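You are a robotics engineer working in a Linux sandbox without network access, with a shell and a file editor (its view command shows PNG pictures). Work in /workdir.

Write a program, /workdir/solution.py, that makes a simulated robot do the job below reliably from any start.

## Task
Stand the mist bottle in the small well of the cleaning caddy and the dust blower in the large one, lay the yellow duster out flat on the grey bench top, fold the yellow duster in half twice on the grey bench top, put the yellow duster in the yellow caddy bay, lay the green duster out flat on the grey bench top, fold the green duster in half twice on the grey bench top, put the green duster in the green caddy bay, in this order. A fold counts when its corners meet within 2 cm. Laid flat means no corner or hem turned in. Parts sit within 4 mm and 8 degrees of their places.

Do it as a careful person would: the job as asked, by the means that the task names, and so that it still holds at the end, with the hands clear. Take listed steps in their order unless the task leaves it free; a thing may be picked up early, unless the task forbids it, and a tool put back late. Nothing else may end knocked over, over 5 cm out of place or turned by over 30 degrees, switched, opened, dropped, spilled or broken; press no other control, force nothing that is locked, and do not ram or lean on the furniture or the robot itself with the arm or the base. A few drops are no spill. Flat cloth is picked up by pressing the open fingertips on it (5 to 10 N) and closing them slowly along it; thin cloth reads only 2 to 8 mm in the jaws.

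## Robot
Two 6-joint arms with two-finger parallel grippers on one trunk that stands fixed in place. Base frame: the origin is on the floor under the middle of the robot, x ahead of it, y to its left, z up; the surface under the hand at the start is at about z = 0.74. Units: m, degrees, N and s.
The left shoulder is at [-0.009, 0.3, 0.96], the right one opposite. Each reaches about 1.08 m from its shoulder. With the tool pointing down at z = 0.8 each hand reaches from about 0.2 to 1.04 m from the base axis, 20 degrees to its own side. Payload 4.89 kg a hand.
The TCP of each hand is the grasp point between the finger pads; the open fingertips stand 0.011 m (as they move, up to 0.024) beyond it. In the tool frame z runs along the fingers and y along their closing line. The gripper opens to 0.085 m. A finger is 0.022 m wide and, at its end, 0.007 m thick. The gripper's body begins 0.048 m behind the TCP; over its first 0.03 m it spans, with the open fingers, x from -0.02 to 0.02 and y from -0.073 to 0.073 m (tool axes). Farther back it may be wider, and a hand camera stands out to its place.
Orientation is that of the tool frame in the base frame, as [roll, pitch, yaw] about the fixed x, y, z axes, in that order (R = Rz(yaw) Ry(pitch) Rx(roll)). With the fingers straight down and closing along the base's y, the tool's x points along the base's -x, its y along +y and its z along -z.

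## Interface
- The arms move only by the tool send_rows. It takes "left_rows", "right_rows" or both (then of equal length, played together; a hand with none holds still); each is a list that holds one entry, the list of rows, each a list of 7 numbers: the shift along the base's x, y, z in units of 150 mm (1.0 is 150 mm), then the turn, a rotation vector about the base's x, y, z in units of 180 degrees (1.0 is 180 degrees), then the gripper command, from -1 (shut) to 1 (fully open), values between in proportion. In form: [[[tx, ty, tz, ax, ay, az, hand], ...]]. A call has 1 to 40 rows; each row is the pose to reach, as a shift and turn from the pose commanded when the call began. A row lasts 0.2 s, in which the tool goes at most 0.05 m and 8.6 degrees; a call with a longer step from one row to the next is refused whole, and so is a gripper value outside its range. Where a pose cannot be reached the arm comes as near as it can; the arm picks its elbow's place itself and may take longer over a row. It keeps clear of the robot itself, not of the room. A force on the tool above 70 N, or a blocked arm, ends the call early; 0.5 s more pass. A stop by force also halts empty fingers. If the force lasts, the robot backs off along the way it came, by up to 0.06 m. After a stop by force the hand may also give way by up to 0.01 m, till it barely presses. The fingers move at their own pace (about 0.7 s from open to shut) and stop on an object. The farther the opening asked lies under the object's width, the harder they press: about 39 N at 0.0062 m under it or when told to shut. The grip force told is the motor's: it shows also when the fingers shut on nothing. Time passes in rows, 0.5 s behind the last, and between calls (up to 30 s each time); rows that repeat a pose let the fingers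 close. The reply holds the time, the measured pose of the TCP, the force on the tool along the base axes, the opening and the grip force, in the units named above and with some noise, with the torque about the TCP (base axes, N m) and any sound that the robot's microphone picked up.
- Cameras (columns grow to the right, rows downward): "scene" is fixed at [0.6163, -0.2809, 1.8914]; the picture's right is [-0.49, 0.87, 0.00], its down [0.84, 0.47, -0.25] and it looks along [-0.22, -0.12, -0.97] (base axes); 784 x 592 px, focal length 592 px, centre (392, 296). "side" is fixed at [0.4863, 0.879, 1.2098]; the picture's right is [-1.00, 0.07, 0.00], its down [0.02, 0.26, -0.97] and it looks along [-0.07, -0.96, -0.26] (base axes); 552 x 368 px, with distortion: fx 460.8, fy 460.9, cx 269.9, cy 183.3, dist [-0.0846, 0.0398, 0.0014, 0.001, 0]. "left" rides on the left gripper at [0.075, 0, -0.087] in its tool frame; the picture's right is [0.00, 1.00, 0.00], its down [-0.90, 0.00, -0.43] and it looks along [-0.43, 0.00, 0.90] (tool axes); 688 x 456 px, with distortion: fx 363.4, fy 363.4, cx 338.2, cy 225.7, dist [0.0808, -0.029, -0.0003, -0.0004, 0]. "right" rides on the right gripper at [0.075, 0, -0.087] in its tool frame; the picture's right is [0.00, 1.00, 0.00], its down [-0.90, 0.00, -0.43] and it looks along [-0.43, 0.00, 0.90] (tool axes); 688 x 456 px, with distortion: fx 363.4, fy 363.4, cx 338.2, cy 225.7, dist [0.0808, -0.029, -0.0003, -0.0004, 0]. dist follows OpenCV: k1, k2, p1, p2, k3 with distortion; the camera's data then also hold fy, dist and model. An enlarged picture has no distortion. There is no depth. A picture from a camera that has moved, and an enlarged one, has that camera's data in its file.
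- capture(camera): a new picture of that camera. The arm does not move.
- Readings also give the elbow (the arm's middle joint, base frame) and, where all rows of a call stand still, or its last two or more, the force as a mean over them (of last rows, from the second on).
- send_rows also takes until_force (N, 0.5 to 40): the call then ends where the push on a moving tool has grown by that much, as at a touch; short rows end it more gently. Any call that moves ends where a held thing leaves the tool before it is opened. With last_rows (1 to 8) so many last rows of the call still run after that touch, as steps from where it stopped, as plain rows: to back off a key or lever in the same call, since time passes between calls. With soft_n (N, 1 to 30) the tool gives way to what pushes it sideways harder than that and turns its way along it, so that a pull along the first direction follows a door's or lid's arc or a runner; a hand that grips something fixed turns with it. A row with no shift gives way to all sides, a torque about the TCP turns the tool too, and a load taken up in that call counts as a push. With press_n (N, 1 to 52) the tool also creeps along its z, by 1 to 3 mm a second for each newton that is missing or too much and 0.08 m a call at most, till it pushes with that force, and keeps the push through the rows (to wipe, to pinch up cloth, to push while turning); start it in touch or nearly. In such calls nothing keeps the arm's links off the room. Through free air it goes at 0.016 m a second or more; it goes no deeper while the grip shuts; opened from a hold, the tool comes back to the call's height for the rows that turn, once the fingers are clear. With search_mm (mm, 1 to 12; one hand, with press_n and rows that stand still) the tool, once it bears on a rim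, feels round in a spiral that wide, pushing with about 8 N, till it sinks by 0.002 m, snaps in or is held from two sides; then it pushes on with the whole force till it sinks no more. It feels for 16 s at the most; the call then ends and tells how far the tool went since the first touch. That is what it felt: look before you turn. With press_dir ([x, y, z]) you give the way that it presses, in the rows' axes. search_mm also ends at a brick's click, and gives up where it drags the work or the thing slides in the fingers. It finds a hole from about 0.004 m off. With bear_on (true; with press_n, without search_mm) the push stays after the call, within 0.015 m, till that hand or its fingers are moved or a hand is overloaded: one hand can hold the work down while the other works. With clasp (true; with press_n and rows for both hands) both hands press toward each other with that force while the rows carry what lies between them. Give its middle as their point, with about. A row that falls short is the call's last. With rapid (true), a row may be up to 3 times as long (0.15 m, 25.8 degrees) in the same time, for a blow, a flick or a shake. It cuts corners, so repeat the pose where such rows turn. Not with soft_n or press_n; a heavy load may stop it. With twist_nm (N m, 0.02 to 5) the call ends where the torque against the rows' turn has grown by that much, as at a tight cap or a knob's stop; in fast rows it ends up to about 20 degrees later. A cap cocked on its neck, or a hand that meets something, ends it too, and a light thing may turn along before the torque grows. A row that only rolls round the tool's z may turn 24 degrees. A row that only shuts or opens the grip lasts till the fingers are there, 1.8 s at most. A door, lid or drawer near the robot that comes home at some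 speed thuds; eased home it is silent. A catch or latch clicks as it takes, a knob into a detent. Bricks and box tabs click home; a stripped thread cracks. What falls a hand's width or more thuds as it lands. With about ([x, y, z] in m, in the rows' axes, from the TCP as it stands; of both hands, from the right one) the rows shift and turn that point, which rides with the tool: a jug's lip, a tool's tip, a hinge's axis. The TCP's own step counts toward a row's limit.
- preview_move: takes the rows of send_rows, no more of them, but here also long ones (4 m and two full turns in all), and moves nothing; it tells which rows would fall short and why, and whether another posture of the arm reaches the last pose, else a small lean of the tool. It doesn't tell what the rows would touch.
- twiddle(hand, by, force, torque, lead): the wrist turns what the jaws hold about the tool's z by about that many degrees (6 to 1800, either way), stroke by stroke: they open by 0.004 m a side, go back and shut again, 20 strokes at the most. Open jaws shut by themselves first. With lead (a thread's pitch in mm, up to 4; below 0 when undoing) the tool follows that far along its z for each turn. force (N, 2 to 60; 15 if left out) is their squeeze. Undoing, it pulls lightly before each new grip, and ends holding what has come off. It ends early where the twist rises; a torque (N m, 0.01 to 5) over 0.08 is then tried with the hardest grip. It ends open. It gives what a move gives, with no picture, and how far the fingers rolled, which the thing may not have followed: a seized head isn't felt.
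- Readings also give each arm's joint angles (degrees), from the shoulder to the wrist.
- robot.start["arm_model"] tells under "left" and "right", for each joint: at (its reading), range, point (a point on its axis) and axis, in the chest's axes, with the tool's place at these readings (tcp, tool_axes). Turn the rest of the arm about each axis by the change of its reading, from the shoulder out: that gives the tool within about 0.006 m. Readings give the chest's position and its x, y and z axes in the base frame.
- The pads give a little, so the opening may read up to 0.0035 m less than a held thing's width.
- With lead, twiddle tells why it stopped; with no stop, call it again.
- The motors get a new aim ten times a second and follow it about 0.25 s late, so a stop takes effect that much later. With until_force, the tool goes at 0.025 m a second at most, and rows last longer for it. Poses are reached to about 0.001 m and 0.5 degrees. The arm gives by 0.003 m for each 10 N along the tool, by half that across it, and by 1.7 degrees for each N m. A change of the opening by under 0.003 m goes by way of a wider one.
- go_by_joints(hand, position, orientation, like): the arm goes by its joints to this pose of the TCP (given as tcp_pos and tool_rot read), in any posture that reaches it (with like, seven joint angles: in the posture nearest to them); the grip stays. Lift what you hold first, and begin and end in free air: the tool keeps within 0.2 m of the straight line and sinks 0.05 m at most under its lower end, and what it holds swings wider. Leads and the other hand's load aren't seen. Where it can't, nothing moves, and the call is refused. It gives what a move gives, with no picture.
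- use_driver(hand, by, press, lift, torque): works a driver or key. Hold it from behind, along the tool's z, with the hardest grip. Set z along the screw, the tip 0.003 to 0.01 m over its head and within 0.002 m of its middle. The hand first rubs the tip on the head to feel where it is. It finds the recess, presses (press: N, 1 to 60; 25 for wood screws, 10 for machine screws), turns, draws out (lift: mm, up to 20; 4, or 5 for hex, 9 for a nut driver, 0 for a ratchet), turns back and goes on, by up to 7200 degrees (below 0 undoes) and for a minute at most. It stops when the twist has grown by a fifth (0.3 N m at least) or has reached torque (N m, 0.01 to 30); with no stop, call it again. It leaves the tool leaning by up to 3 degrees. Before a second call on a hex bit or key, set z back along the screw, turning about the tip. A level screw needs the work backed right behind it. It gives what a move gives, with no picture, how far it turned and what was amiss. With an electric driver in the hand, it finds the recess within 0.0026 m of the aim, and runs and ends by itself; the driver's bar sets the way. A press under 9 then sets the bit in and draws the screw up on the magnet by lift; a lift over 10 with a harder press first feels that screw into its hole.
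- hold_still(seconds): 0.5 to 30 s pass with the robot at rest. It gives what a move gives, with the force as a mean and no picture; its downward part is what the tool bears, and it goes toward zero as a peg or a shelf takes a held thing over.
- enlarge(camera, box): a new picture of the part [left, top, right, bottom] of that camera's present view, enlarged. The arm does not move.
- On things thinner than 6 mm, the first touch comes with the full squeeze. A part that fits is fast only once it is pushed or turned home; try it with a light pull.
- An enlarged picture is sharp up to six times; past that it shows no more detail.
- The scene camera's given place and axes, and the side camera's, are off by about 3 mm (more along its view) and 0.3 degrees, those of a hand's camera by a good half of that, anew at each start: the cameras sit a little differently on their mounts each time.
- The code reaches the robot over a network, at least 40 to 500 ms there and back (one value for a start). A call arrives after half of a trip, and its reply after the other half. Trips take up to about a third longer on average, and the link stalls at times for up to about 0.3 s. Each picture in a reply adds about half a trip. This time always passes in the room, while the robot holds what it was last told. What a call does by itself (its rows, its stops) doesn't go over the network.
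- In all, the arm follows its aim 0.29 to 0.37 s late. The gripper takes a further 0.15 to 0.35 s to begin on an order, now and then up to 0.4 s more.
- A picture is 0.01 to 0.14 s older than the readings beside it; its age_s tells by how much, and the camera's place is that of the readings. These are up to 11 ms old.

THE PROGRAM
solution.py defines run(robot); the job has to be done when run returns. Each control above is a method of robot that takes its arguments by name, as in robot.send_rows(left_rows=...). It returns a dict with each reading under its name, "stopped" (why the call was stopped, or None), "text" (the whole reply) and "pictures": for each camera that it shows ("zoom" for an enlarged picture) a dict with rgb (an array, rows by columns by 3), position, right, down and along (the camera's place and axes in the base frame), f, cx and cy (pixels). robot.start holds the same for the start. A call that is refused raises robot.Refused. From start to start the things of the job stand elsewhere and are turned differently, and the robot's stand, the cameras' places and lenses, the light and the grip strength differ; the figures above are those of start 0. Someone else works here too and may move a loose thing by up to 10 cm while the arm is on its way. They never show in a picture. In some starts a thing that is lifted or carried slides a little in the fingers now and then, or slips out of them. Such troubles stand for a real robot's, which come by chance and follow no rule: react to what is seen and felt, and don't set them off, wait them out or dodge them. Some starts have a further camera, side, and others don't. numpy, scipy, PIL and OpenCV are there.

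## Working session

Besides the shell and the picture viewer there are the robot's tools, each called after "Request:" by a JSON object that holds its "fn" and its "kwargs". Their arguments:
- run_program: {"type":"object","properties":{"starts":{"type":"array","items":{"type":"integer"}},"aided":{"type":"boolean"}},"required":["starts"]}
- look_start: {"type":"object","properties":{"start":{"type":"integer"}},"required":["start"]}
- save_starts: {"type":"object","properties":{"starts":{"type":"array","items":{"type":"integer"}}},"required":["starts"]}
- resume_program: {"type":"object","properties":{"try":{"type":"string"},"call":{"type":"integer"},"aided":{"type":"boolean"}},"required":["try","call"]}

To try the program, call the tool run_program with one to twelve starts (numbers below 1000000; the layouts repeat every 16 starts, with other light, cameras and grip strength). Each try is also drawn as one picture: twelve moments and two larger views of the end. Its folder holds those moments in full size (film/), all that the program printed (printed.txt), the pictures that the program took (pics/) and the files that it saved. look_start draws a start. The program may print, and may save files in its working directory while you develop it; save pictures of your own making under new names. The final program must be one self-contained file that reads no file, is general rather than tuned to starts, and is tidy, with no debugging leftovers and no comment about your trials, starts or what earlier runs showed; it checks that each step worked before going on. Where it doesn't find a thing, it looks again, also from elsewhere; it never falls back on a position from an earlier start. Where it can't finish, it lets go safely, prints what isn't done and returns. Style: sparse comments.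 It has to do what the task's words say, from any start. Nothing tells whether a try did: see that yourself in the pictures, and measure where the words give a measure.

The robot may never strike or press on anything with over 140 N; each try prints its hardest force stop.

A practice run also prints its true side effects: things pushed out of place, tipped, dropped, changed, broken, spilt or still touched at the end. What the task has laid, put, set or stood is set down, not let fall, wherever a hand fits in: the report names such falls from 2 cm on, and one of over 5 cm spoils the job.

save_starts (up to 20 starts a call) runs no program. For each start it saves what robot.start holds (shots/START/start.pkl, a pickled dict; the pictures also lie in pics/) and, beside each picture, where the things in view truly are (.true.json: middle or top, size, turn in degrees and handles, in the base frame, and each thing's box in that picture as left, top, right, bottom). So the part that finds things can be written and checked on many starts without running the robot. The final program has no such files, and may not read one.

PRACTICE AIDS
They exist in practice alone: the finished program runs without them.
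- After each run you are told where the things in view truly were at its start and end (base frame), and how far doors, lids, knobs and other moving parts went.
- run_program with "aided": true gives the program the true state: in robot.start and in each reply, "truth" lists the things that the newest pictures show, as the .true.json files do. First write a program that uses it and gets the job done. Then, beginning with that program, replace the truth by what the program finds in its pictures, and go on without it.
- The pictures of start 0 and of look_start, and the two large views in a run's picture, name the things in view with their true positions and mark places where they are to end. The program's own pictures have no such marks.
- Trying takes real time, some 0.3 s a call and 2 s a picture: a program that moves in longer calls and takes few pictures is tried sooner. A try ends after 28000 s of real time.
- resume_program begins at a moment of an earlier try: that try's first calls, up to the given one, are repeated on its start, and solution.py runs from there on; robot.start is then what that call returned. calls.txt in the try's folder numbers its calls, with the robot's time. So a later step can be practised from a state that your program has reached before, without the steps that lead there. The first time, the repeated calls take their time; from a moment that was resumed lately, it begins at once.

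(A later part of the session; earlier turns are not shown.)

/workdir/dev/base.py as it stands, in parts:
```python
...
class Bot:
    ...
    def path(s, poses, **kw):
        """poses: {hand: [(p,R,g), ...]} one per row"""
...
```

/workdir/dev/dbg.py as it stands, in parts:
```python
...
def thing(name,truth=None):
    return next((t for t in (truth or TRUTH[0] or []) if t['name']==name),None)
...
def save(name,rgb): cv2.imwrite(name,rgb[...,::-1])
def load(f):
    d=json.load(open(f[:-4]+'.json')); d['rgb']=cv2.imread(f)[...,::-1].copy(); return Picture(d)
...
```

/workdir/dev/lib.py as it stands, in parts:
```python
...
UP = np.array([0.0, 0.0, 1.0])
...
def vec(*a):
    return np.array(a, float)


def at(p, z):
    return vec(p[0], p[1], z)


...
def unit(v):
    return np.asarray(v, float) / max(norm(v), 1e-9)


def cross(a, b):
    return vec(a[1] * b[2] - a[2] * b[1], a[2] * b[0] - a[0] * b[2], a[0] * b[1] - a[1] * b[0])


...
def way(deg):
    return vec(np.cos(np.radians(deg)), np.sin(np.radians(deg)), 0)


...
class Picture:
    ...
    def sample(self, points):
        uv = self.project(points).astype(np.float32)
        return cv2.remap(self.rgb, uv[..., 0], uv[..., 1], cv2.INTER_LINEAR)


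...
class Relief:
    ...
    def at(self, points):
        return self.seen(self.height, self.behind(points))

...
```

View /tmp/m1.png

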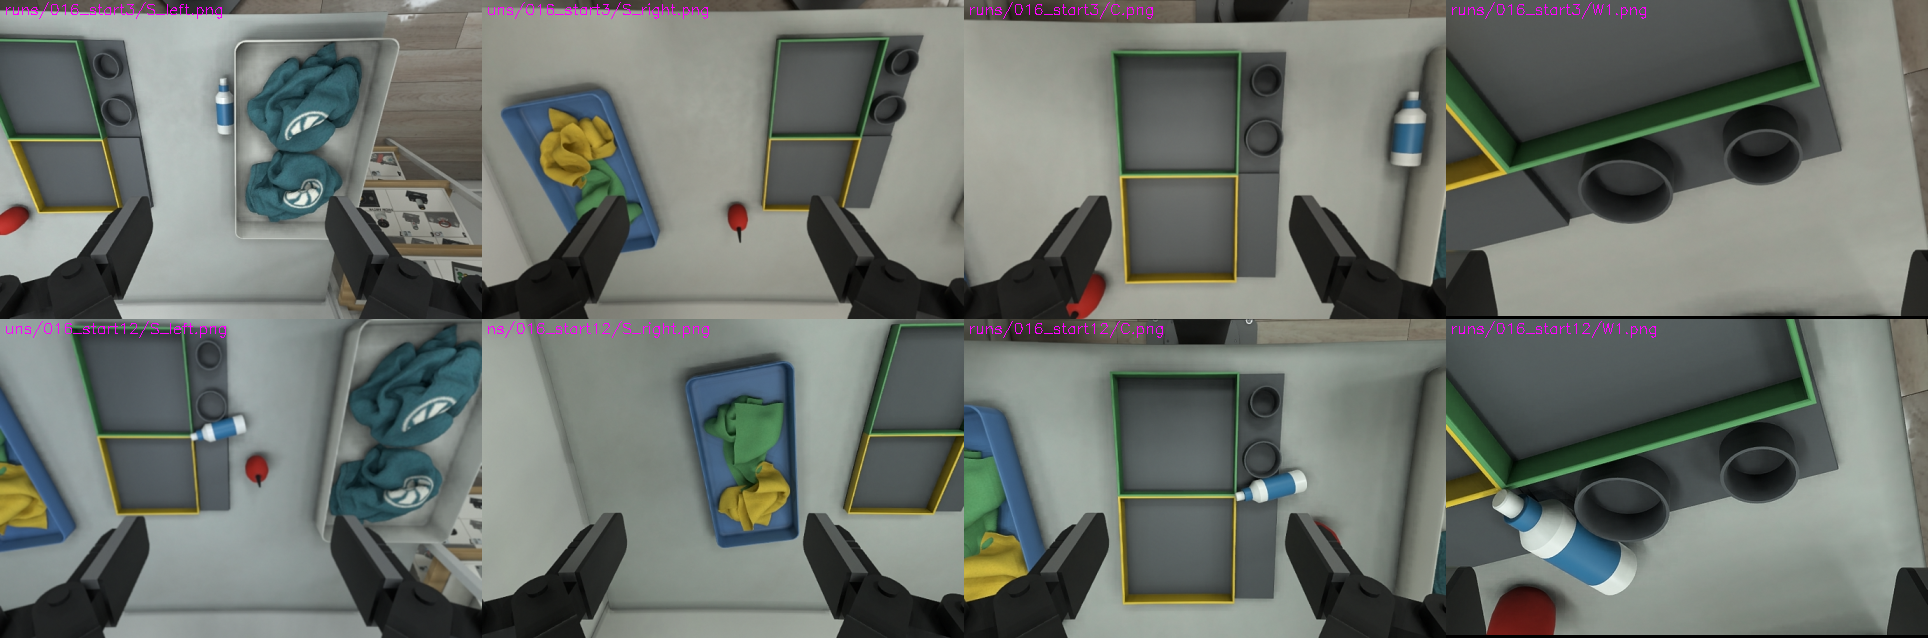

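View /tmp/m.png

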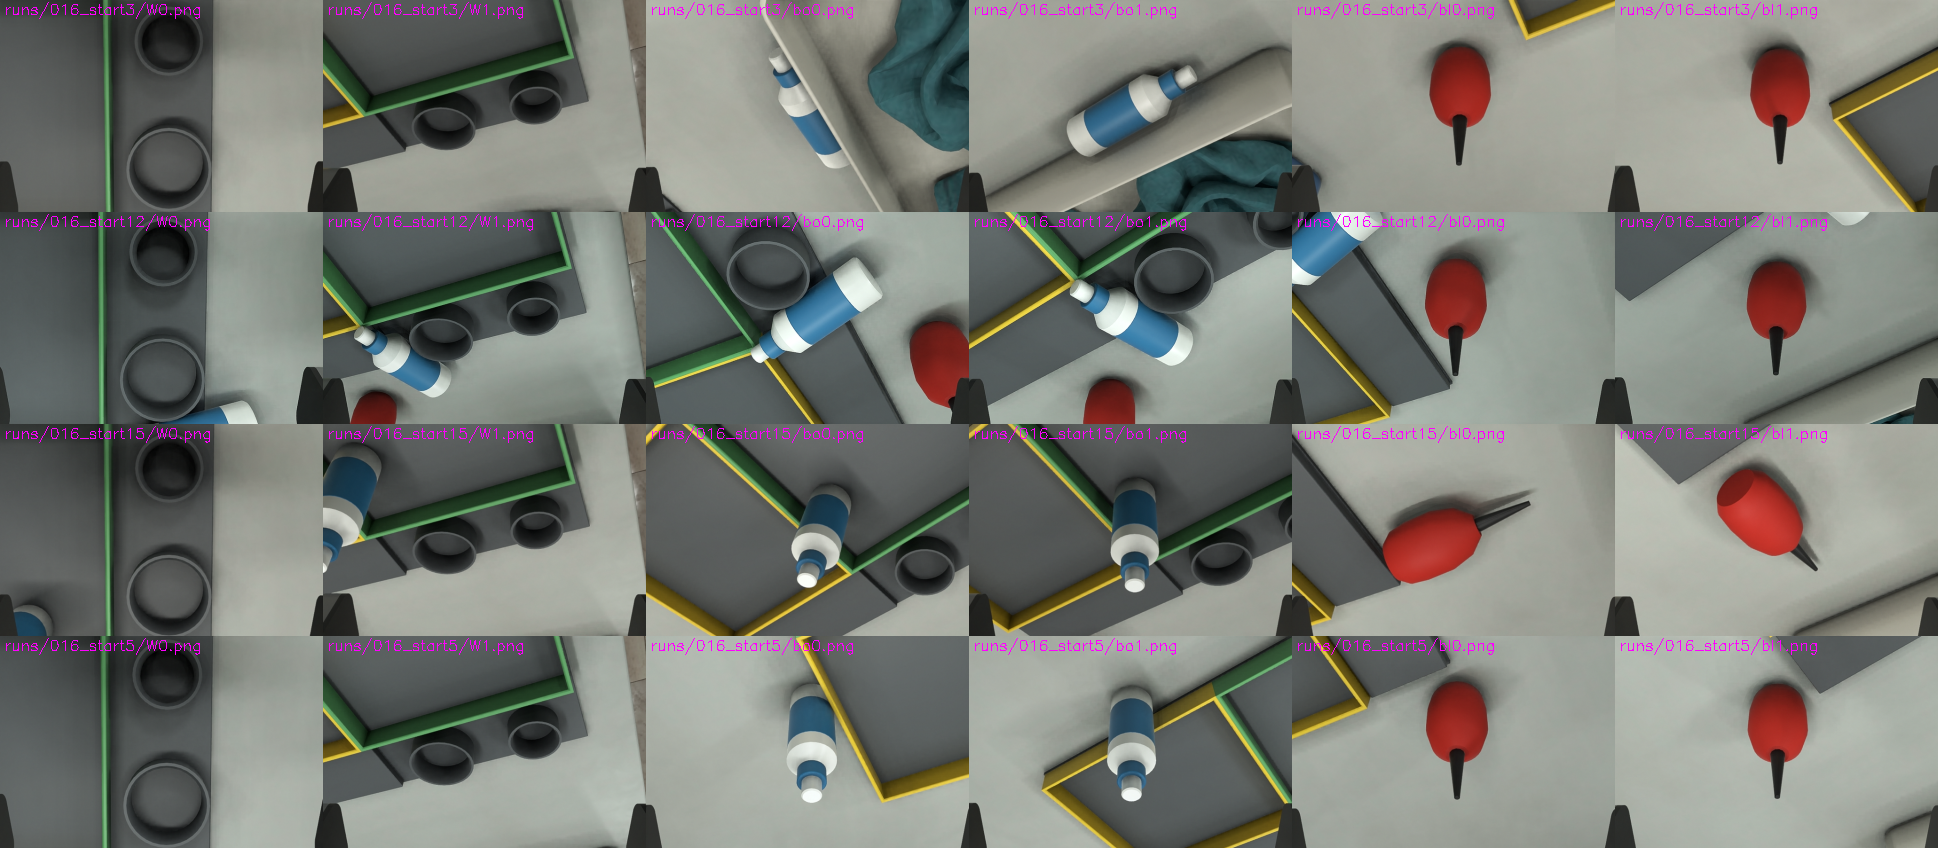

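```bash
cd /workdir; cat > /tmp/prof.py <<'E'
import sys; sys.path.insert(0,'/workdir/dev')
from dbg import *
def get(s,n): d,t=pickle.load(open(f'/workdir/runs/016_start{s}/{n}.pkl','rb')); return Picture(d),t
def plane(p,o,u,v,U,V,k=4000):
    a,b=np.meshgrid(np.arange(*U,1/k),np.arange(*V,1/k)); im=p.sample(o+a[...,None]*u+b[...,None]*v).copy()
    for x in np.arange(-0.3,0.3,0.01):
        for y in np.arange(-0.3,0.3,0.01): cv2.circle(im,(int(round((x-U[0])*k)),int(round((y-V[0])*k))),2 if abs(x)<1e-6 or abs(y)<1e-6 else 1,(255,0,255),-1)
    return im
ims=[]
p,t=get(3,'bo1'); ax=-way(2); c=vec(0.415,0.122,0.7585); ims.append(plane(p,c-ax*0.0565,ax,unit(cross(ax,c-p.pos)),(-0.01,0.13),(-0.03,0.03)))
p,t=get(3,'C'); ims.append(plane(p,c-ax*0.0565,ax,unit(cross(ax,c-p.pos)),(-0.01,0.13),(-0.03,0.03)))
p,t=get(15,'bl0'); c=vec(0.64,0.056,0.76); ax=way(-149-90)*np.sin(np.radians(97))+UP*np.cos(np.radians(97))
print(ax); ims.append(plane(p,c-ax*0.059,ax,unit(cross(ax,c-p.pos)),(-0.01,0.13),(-0.03,0.03)))
A=np.hstack(ims); ims=[]
for s,n,z in ((5,'W0',0.766),(5,'W1',0.766),(3,'W1',0.766)):
    p,t=get(s,n); c=at(thing('cleaning caddy',t)['centre'],z); ims.append(np.clip(plane(p,c+vec(-0.1,0.1,0),vec(1,0,0),vec(0,1,0),(-0.1,0.0866),(-0.05,0.05),3000)*1.5,0,255).astype(np.uint8))
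B=np.hstack(ims); W=min(A.shape[1],B.shape[1]); save('/tmp/m.png',np.vstack([A[:,:W],B[:,:W]]))
E
python3 /tmp/prof.py
```

```text
[-0.51119906  0.85077811 -0.12186934]
```

View /tmp/m.png

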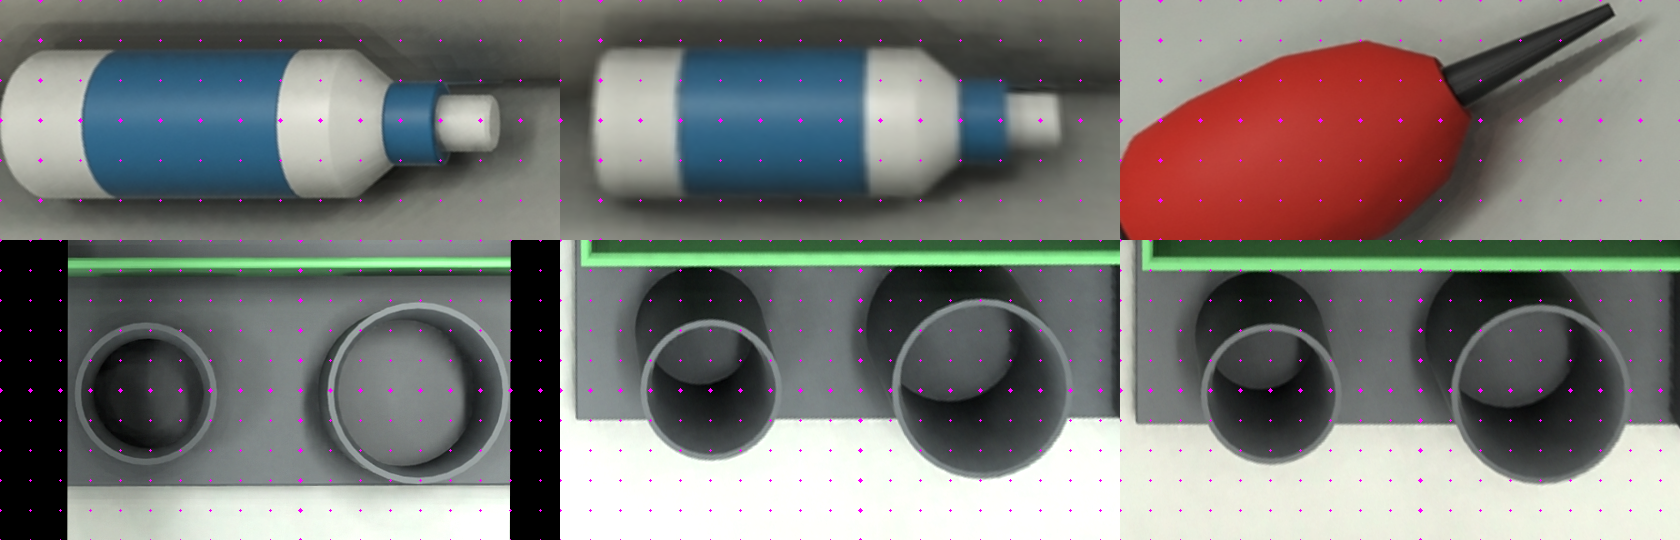

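```bash
cd /workdir; cat > /tmp/hs.py <<'E'
import sys,glob; sys.path.insert(0,'/workdir/dev')
from dbg import *
def bal(rgb):
    px=rgb[::4,::4].reshape(-1,3).astype(float); g=px[(np.ptp(px,axis=1)<0.25*px.max(1))&(px.max(1)>50)]
    m=np.median(g/g.mean(1,keepdims=True),0); return np.clip(rgb/m,0,255).astype(np.uint8),m
out={}; ms=[]
for f in glob.glob('/workdir/shots/*/pics/*_[lr]*.png'):
    p=load(f); rgb,m=bal(p.rgb); ms.append(m); H=cv2.cvtColor(rgb,cv2.COLOR_RGB2HSV)
    for t in json.load(open(f[:-4]+'.true.json'))['things']:
        if 'box' not in t or t['name'] not in('mist bottle','dust blower','cloth tub','teal t-shirt','green caddy bay','yellow caddy bay'): continue
        l,tp,r,b=[max(0,int(x)) for x in t['box']]; h=H[tp:b,l:r].reshape(-1,3).astype(int); h=h[(h[:,1]>80)&(h[:,2]>35)]
        h[:,0]=np.where(h[:,0]>150,h[:,0]-180,h[:,0])
        lo,hi={'dust blower':(-20,12),'green caddy bay':(45,85),'yellow caddy bay':(13,40)}.get(t['name'],(85,130))
        h=h[(h[:,0]>lo)&(h[:,0]<hi)]
        if len(h)>150: out.setdefault(t['name'],[]).append(np.percentile(h,[5,50,95],axis=0).T.ravel())
np.set_printoptions(precision=2,suppress=True,linewidth=150); print(np.min(ms,0),np.max(ms,0))
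for k,v in out.items(): print(k,len(v),'\n  min',np.min(v,0),'\n  med',np.median(v,0),'\n  max',np.max(v,0))
E
python3 /tmp/hs.py
```

```text
[0.94 1.01 0.92] [1.05 1.04 1.03]
mist bottle 19 
  min [ 98.  101.  102.   86.  121.5 149.   36.   47.   59. ] 
  med [102.   103.   104.    95.45 152.   170.    65.    83.   114.  ] 
  max [104. 104. 106. 111. 178. 203.  86. 117. 140.]
dust blower 25 
  min [  0.   1.   2.  97. 179. 194.  40.  60.  72.] 
  med [  1.   1.   2. 128. 199. 205.  61. 122. 157.] 
  max [  2.   3.   4. 170. 220. 230. 109. 178. 193.]
teal t-shirt 7 
  min [ 94.  96.  97. 101. 115. 128.  42.  76.  95.] 
  med [ 95.  96.  97. 106. 121. 142.  46.  82. 100.] 
  max [ 96.  97.  98. 113. 127. 146.  54.  85. 107.]
cloth tub 18 
  min [103. 107. 108.  94. 117. 137.  42.  93. 112.] 
  med [106.  108.  109.  105.  128.5 150.   64.5 112.5 142. ] 
  max [107. 108. 109. 114. 135. 160.  90. 134. 163.]
```

```bash
cd /workdir; ls; ls dev; wc -l dev/*.py; cat dev/lib.py
```

```text
dev
pics
runs
shots
solution.py
start0
__pycache__
base.py
cloth.py
cloth_old.py
corner_t.py
counter
dbg.py
fake.py
lib.py
mkset.py
montage.py
ol_t.py
pick.py
plan_t.py
pol_t.py
seq.py
show.py
stereo_t.py
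story.py
top.py
  281 dev/base.py
  540 dev/cloth.py
  370 dev/cloth_old.py
   46 dev/corner_t.py
   71 dev/dbg.py
   56 dev/fake.py
  392 dev/lib.py
   33 dev/mkset.py
   17 dev/montage.py
   13 dev/ol_t.py
   13 dev/pick.py
   12 dev/plan_t.py
   17 dev/pol_t.py
   21 dev/seq.py
   12 dev/show.py
    6 dev/stereo_t.py
   15 dev/story.py
   14 dev/top.py
 1929 total
import numpy as np
import cv2
from scipy import ndimage
from scipy.spatial.transform import Rotation as Rot

TOP = 0.74
FELT = TOP + 0.0025
SIDE = {'left': 1.0, 'right': -1.0}
OTHER = {'left': 'right', 'right': 'left'}
UP = np.array([0.0, 0.0, 1.0])
XY = np.array([1.0, 1.0, 0.0])
SHUT = -1.0
SHOULDER = np.array([0.06, -0.42, 0.96])


def vec(*a):
    return np.array(a, float)


def at(p, z):
    return vec(p[0], p[1], z)


def norm(v):
    return float(np.linalg.norm(v))


def unit(v):
    return np.asarray(v, float) / max(norm(v), 1e-9)


def cross(a, b):
    return vec(a[1] * b[2] - a[2] * b[1], a[2] * b[0] - a[0] * b[2], a[0] * b[1] - a[1] * b[0])


def heading(d):
    return float(np.degrees(np.arctan2(d[1], d[0])))


def way(deg):
    return vec(np.cos(np.radians(deg)), np.sin(np.radians(deg)), 0)


def wrap(deg, period=360.0):
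    return (deg + period / 2) % period - period / 2


def turn(axis, deg):
    return cv2.Rodrigues(unit(axis) * np.radians(deg))[0]


def down(yaw=0.0, lean=0.0, toward=None):
    """Tool pointing down, its fingertips leaning toward a heading (by default away from its camera)."""
    R = turn(UP, yaw) @ np.diag([-1.0, 1.0, -1.0])
    return turn(way((yaw if toward is None else toward) - 90), lean) @ R


def jaw(opening):
    return float(np.clip(opening / 0.0425 - 1, -1, 1))


def tip(opening):
    """How far the fingertips stand beyond the TCP."""
    return 0.024 - 0.057 * (1 - np.sqrt(1 - (opening / 0.114 - 0.105) ** 2))


def wrist(hand, p, R):
    """The wrist's three joints from the tool back, the distance from the shoulder, and the last joint's angle."""
    m = vec(1, -SIDE[hand], 1)
    z, x = R[:, 2] * m, R[:, 0] * m
    c = (p - 0.242 * R[:, 2]) * m - SHOULDER
    pan = np.arctan2(c[1], c[0]) - np.arcsin(min(1, 0.134 / np.hypot(c[0], c[1])))
    across = vec(-np.sin(pan), np.cos(pan), 0)
    w = unit(cross(z, across))
    joints = np.array([c, c - 0.1 * w, c - 0.1 * w - 0.134 * across])
    return (joints + SHOULDER) * m, norm(joints[2]), np.degrees(np.arctan2(cross(-w, x) @ z, -w @ x))


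def stretch(hand, p, R):
    return wrist(hand, p, R)[1:]


def body(hand, p, R, opening=0.0):
    """Balls (x, y, z, radius) that stand for a gripper, its wrist and its forearm."""
    w = opening / 2
    local = [(0, s * (w + 0.004), z, 0.012) for s in (-1, 1) for z in (0.005, -0.015)]
    local += [(0, s * (0.022 + 0.6 * w), z, 0.022) for s in (-1, 1) for z in (-0.045, -0.075)]
    local += [(0, 0, z, 0.045) for z in (-0.105, -0.14, -0.18, -0.22, -0.26)] + [(0.08, 0, -0.1, 0.028)]
    local = np.array(local)
    joints, span, _ = wrist(hand, p, R)
    shoulder = SHOULDER * vec(1, -SIDE[hand], 1)
    u = unit(joints[2] - shoulder)
    bend = np.sqrt(max(0.0, 0.409 ** 2 - (span / 2) ** 2))
    chain = [*joints, (joints[2] + shoulder) / 2 + bend * unit(UP - u[2] * u)]
    links = np.vstack([np.linspace(a, b, n, endpoint=False) for a, b, n in zip(chain, chain[1:], (2, 3, 7))])
    return np.vstack([np.c_[p + local[:, :3] @ R.T, local[:, 3]], np.c_[links, np.full(len(links), 0.052)]])


def gap(a, b):
    return float((np.linalg.norm(a[:, None, :3] - b[None, :, :3], axis=2) - a[:, None, 3] - b[None, :, 3]).min())


class Box:
    """An upright block on the bench."""

    def __init__(self, middle, size, yaw, top):
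        self.middle, self.half, self.top = at(middle, 0), vec(*size) / 2, top
        self.axes = np.array([way(yaw), way(yaw + 90)])

    def gap(self, balls):
        out = np.maximum(np.abs((balls[:, :3] - self.middle) @ self.axes.T) - self.half, 0)
        return float((np.hypot(np.linalg.norm(out, axis=1), np.maximum(balls[:, 2] - self.top, 0)) - balls[:, 3]).min())


def outward(hand, p):
    return heading(p[:2] - vec(0.06, 0.42 * SIDE[hand]))


def reaching(hand, p, R, limit=0.8):
    """R, leaned away from the shoulder as far as it takes to reach p."""
    axis = way(outward(hand, p) - 90)
    for lean in range(0, 62, 2):
        S = turn(axis, lean) @ R
        if stretch(hand, p, S)[0] < limit:
            break
    return S


def touching(p, R, opening, z=FELT):
    """The TCP's place when the fingertips stand on height z round p."""
    return at(p, z + 0.011 * abs(R[2, 0])) - R[:, 2] * tip(opening)


class Picture:
    def __init__(self, data):
        self.data = data
        self.rgb = data['rgb']
        self.pos = np.array(data['position'], float)
        self.axes = np.array([data['right'], data['down'], data['along']], float)
        self.f = vec(data['f'], data.get('fy', data['f']))
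        self.centre = vec(data['cx'], data['cy'])
        self.dist = np.array(data.get('dist', np.zeros(5)), float)

    def project(self, points):
        q = (np.asarray(points) - self.pos) @ self.axes.T
        n = np.clip(q[..., :2] / np.maximum(q[..., 2:], 1e-3), -1.4, 1.4)
        if self.dist.any():
            k1, k2, p1, p2, _ = self.dist
            x, y = n[..., 0], n[..., 1]
            r2 = x * x + y * y
            k = 1 + k1 * r2 + k2 * r2 * r2
            n = np.stack([x * k + 2 * p1 * x * y + p2 * (r2 + 2 * x * x),
                          y * k + p1 * (r2 + 2 * y * y) + 2 * p2 * x * y], -1)
        return n * self.f + self.centre

    def ray(self, uv):
        uv = np.asarray(uv, float)
        K = np.array([[self.f[0], 0, self.centre[0]], [0, self.f[1], self.centre[1]], [0, 0, 1]])
        n = cv2.undistortPoints(uv.reshape(-1, 1, 2), K, self.dist).reshape(-1, 2)
        return (np.c_[n, np.ones(len(n))] @ self.axes).reshape(uv.shape[:-1] + (3,))

    def onto(self, uv, z):
        d = self.ray(uv)
        return self.pos + d * ((z - self.pos[2]) / d[..., 2])[..., None]

    def sample(self, points):
        uv = self.project(points).astype(np.float32)
        return cv2.remap(self.rgb, uv[..., 0], uv[..., 1], cv2.INTER_LINEAR)


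class Grid:
    """A level raster seen from above: rows run toward -x, columns toward -y."""

    def __init__(self, low, high, res):
        self.res, self.high = res, vec(high[0], high[1])
        self.shape = tuple(np.ceil((self.high - np.asarray(low)[:2]) / res).astype(int))

    def points(self, z):
        r, c = np.indices(self.shape, np.float32)
        return np.stack([self.high[0] - r * self.res, self.high[1] - c * self.res, np.full_like(r, z)], -1)

    def cell(self, p):
        """Column and row."""
        return ((self.high - np.asarray(p)[..., :2]) / self.res)[..., ::-1]

    def place(self, cell):
        return self.high - np.asarray(cell, float)[..., ::-1] * self.res


def blur(image, sigma):
    return cv2.GaussianBlur(image, (0, 0), sigma)


def disc(radius):
    return cv2.getStructuringElement(cv2.MORPH_ELLIPSE, (2 * int(radius) + 1,) * 2)


def largest(mask):
    n, labels, stats, _ = cv2.connectedComponentsWithStats(mask.astype(np.uint8))
    return labels == 1 + np.argmax(stats[1:, 4]) if n > 1 else mask.astype(bool)


HUES = {'yellow': (15, 34, 120), 'green': (46, 82, 70)}


def coloured(rgb, colour):
    low, high, least = HUES[colour]
    h, s, v = cv2.split(cv2.cvtColor(rgb, cv2.COLOR_RGB2HSV))
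    return (h >= low) & (h <= high) & (s > least) & (v > 20)


def grain(rgb):
    g = np.log(cv2.cvtColor(rgb, cv2.COLOR_RGB2GRAY).astype(np.float32) + 4)
    g = blur(g, 0.7) - blur(g, 2.5)
    return g / (np.sqrt(blur(g * g, 2.5)) + 0.002)


class Relief:
    """A duster's outline and heights over the bench, from two pictures taken side by side."""

    def __init__(self, a, b, grid, colour, tallest=0.07):
        self.grid = grid
        plane = grid.points(TOP)
        first, second = a.sample(plane), b.sample(plane)
        seen = cv2.morphologyEx(coloured(first, colour).astype(np.uint8), cv2.MORPH_OPEN, disc(2))
        seen = largest(cv2.morphologyEx(seen, cv2.MORPH_OPEN, disc(0.004 / grid.res)))
        seen = coloured(first, colour) & (cv2.dilate(seen.astype(np.uint8), disc(0.004 / grid.res)) > 0)
        A, B = grain(first), grain(second)
        base, above = a.pos[1] - b.pos[1], a.pos[2] - TOP
        shifts = np.arange(-3, abs(base) * tallest / (above - tallest) / grid.res + 1).astype(int)
        power = blur(A * A, 4), blur(B * B, 4)
        score = []
        for s in shifts * int(np.sign(base)):
            score.append(blur(A * np.roll(B, s, 1), 4) / np.sqrt(power[0] * np.roll(power[1], s, 1) + 1e-6))
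        score = np.array(score)
        k = np.clip(score.argmax(0), 1, len(shifts) - 2)
        lo, mid, hi = (np.take_along_axis(score, (k + i)[None], 0)[0] for i in (-1, 0, 1))
        shift = (shifts[k] + np.clip((lo - hi) / np.minimum(2 * (lo + hi - 2 * mid), -1e-6), -1, 1)) * grid.res
        height = cv2.medianBlur((above * shift / (abs(base) + shift)).astype(np.float32), 5)
        sure = seen & (mid > 0.4)
        if sure.any():
            height = height[tuple(ndimage.distance_transform_edt(~sure, return_distances=False, return_indices=True))]
            height += 0.003 - np.clip(np.percentile(height[sure], 1), -0.005, 0.003)
        self.rgb, self.mask, self.height, self.sure = first, seen, height, sure
        grey = np.log(cv2.cvtColor(first, cv2.COLOR_RGB2GRAY).astype(np.float32) + 4)
        self.lines = (blur(grey, 4) - blur(grey, 1.5)) * cv2.erode(seen.astype(np.uint8), disc(6))
        self.eye = a.pos

    def seen(self, image, points):
        cell = self.grid.cell(points)
        return ndimage.map_coordinates(image, [cell[..., 1], cell[..., 0]], order=1, mode='nearest')

    def behind(self, points):
        """Where the cloth above these points of the bench shows in the raster."""
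        shown = points
        for _ in range(3):
            height = self.seen(self.height, shown)[..., None]
            shown = points + (points - self.eye) * XY * height / (self.eye[2] - TOP - height)
        return shown

    def at(self, points):
        return self.seen(self.height, self.behind(points))

    def covers(self, points):
        return self.seen(self.mask.astype(np.float32), self.behind(points))


class Outline:
    """A relief's rim in steps of 2 mm, anticlockwise from above, with its bends and how thick it is."""
    STEP = 0.002

    def __init__(self, relief):
        self.relief = relief
        res = relief.grid.res
        rim = max(cv2.findContours(relief.mask.astype(np.uint8), cv2.RETR_EXTERNAL, cv2.CHAIN_APPROX_NONE)[0], key=len)
        rim = ndimage.gaussian_filter1d(rim[:, 0].astype(float), 1.5, axis=0, mode='wrap')
        s = np.r_[0, np.cumsum(np.linalg.norm(np.roll(rim, -1, 0) - rim, axis=1))] * res
        t = np.arange(0, s[-1], self.STEP)
        self.cells = np.stack([np.interp(t, s, np.r_[rim[:, k], rim[0, k]]) for k in (0, 1)], 1)
        flat = np.c_[relief.grid.place(self.cells), np.full(len(t), TOP)]
        self.n = len(t)
        along = np.roll(flat, -4, 0) - np.roll(flat, 4, 0)
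        self.inward = np.cross(UP, along / np.linalg.norm(along, axis=1, keepdims=True))
        depths = np.arange(0.003, 0.031, 0.002)
        self.profile = relief.seen(relief.height, flat[:, None] + self.inward[:, None] * depths[:, None])
        edge = ndimage.median_filter(self.profile[:, 0], 7, mode='wrap')
        self.xy = (flat + (relief.eye - flat) * (edge / (relief.eye[2] - TOP))[:, None]) * XY
        self.thick = ndimage.median_filter(self.profile[:, :6].max(1), 5, mode='wrap')
        self.bend = self.turning(8)

    def turning(self, k):
        a, b = self.xy - np.roll(self.xy, k, 0), np.roll(self.xy, -k, 0) - self.xy
        return np.degrees(np.arctan2(np.cross(a, b)[:, 2], (a * b).sum(1)))

    def peaks(self, least=45):
        return np.flatnonzero((self.bend > least) & (self.bend == ndimage.maximum_filter1d(self.bend, 15, mode='wrap')))

    def part(self, i, n, sense=1):
        return (i + sense * np.arange(n)) % self.n


class Arms:
    def __init__(self, robot):
        self.robot, self.now = robot, robot.start
        self.grip = {h: SHUT if self.now[h + '_finger_force'] > 5 else jaw(self.width(h)) for h in SIDE}
        shown = robot.start['pictures']
        self.mount = {h: (Picture(shown[h]), self.pos(h), self.rot(h)) for h in SIDE if h in shown}

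    def pos(self, hand):
        return np.array(self.now[hand + '_tcp_pos'])

    def rot(self, hand):
        return Rot.from_euler('xyz', self.now[hand + '_tool_rot'], degrees=True).as_matrix()

    def width(self, hand):
        return self.now[hand + '_grip_width']

    def force(self, hand):
        return np.array(self.now.get(hand + '_mean force', self.now[hand + '_force']))

    def note(self, reply):
        if 'left_tcp_pos' in reply:
            self.now = reply
        return reply

    def play(self, poses, **options):
        """Send one row for each (place, orientation, grip) of each hand; tell why it stopped, if it did."""
        base = {h: (self.pos(h), self.rot(h)) for h in poses}
        for i in range(0, len(next(iter(poses.values()))), 40):
            rows = {}
            for h, all_poses in poses.items():
                part, (p0, R0) = all_poses[i:i + 40], base[h]
                rows[h + '_rows'] = [[[*map(float, (p - p0) / 0.15),
                                       *map(float, Rot.from_matrix(R @ R0.T).as_rotvec() / np.pi), float(g)]
                                      for p, R, g in part]]
                base[h], self.grip[h] = part[-1][:2], part[-1][2]
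            stopped = self.note(self.robot.send_rows(**rows, **options))['stopped']
            if stopped:
                return stopped
        return None

    def pose(self, hand):
        return self.pos(hand), self.rot(hand), self.grip[hand]

    def rows(self, ways, speed=0.23, start=None):
        """Row by row through each hand's waypoints (place, orientation, grip); None or no entry keeps a value."""
        now = {h: start[h] if start else self.pose(h) for h in ways}
        poses = {h: [] for h in ways}
        for k in range(max(map(len, ways.values()))):
            if not any(k < len(points) and points[k] for points in ways.values()):
                continue
            goal, spin, n = {}, {}, 1
            for h, points in ways.items():
                asked = (*points[k], None, None, None)[:3] if k < len(points) else (None,) * 3
                goal[h] = tuple(old if new is None else new for new, old in zip(asked, now[h]))
                spin[h] = Rot.from_matrix(goal[h][1] @ now[h][1].T).as_rotvec()
                n = max(n, norm(goal[h][0] - now[h][0]) / (0.2 * speed), np.degrees(norm(spin[h])) / 8)
            for h in ways:
                (p, R, g), (q, _, e) = now[h], goal[h]
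                for f in np.linspace(0, 1, int(np.ceil(n)) + 1)[1:]:
                    poses[h].append((p + f * (q - p), cv2.Rodrigues(f * spin[h])[0] @ R, g + f * (e - g)))
            now = goal
        return poses

    def move(self, ways, speed=0.23, hold=0, **options):
        return self.play({h: rows + rows[-1:] * hold for h, rows in self.rows(ways, speed).items()}, **options)

    def see(self, camera):
        picture = Picture(self.note(self.robot.capture(camera=camera))['pictures'][camera])
        if camera in SIDE:
            self.mount[camera] = picture, self.pos(camera), self.rot(camera)
        return picture

    def expect(self, hand, pose=None):
        """The hand's camera as it now stands, or would at a pose, without taking a picture."""
        if hand not in self.mount:
            self.see(hand)
        old, p, R = self.mount[hand]
        q, S = (pose or self.pose(hand))[:2]
        view = Picture(old.data)
        view.pos, view.axes = q + S @ R.T @ (old.pos - p), old.axes @ R @ S.T
        return view

    def zoom(self, hand, points):
        """An enlarged picture that holds these points."""
        view = self.expect(hand)
        size = vec(*view.rgb.shape[1::-1])
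        uv = np.clip(view.project(points), 0, size)
        half = size * np.clip(max(np.ptp(uv, axis=0) / size), 1 / 6, 1) / 2
        middle = np.clip((uv.min(0) + uv.max(0)) / 2, half, size - half)
        box = [int(round(x)) for x in (*(middle - half), *(middle + half))]
        return Picture(self.note(self.robot.enlarge(camera=hand, box=box))['pictures']['zoom'])
```

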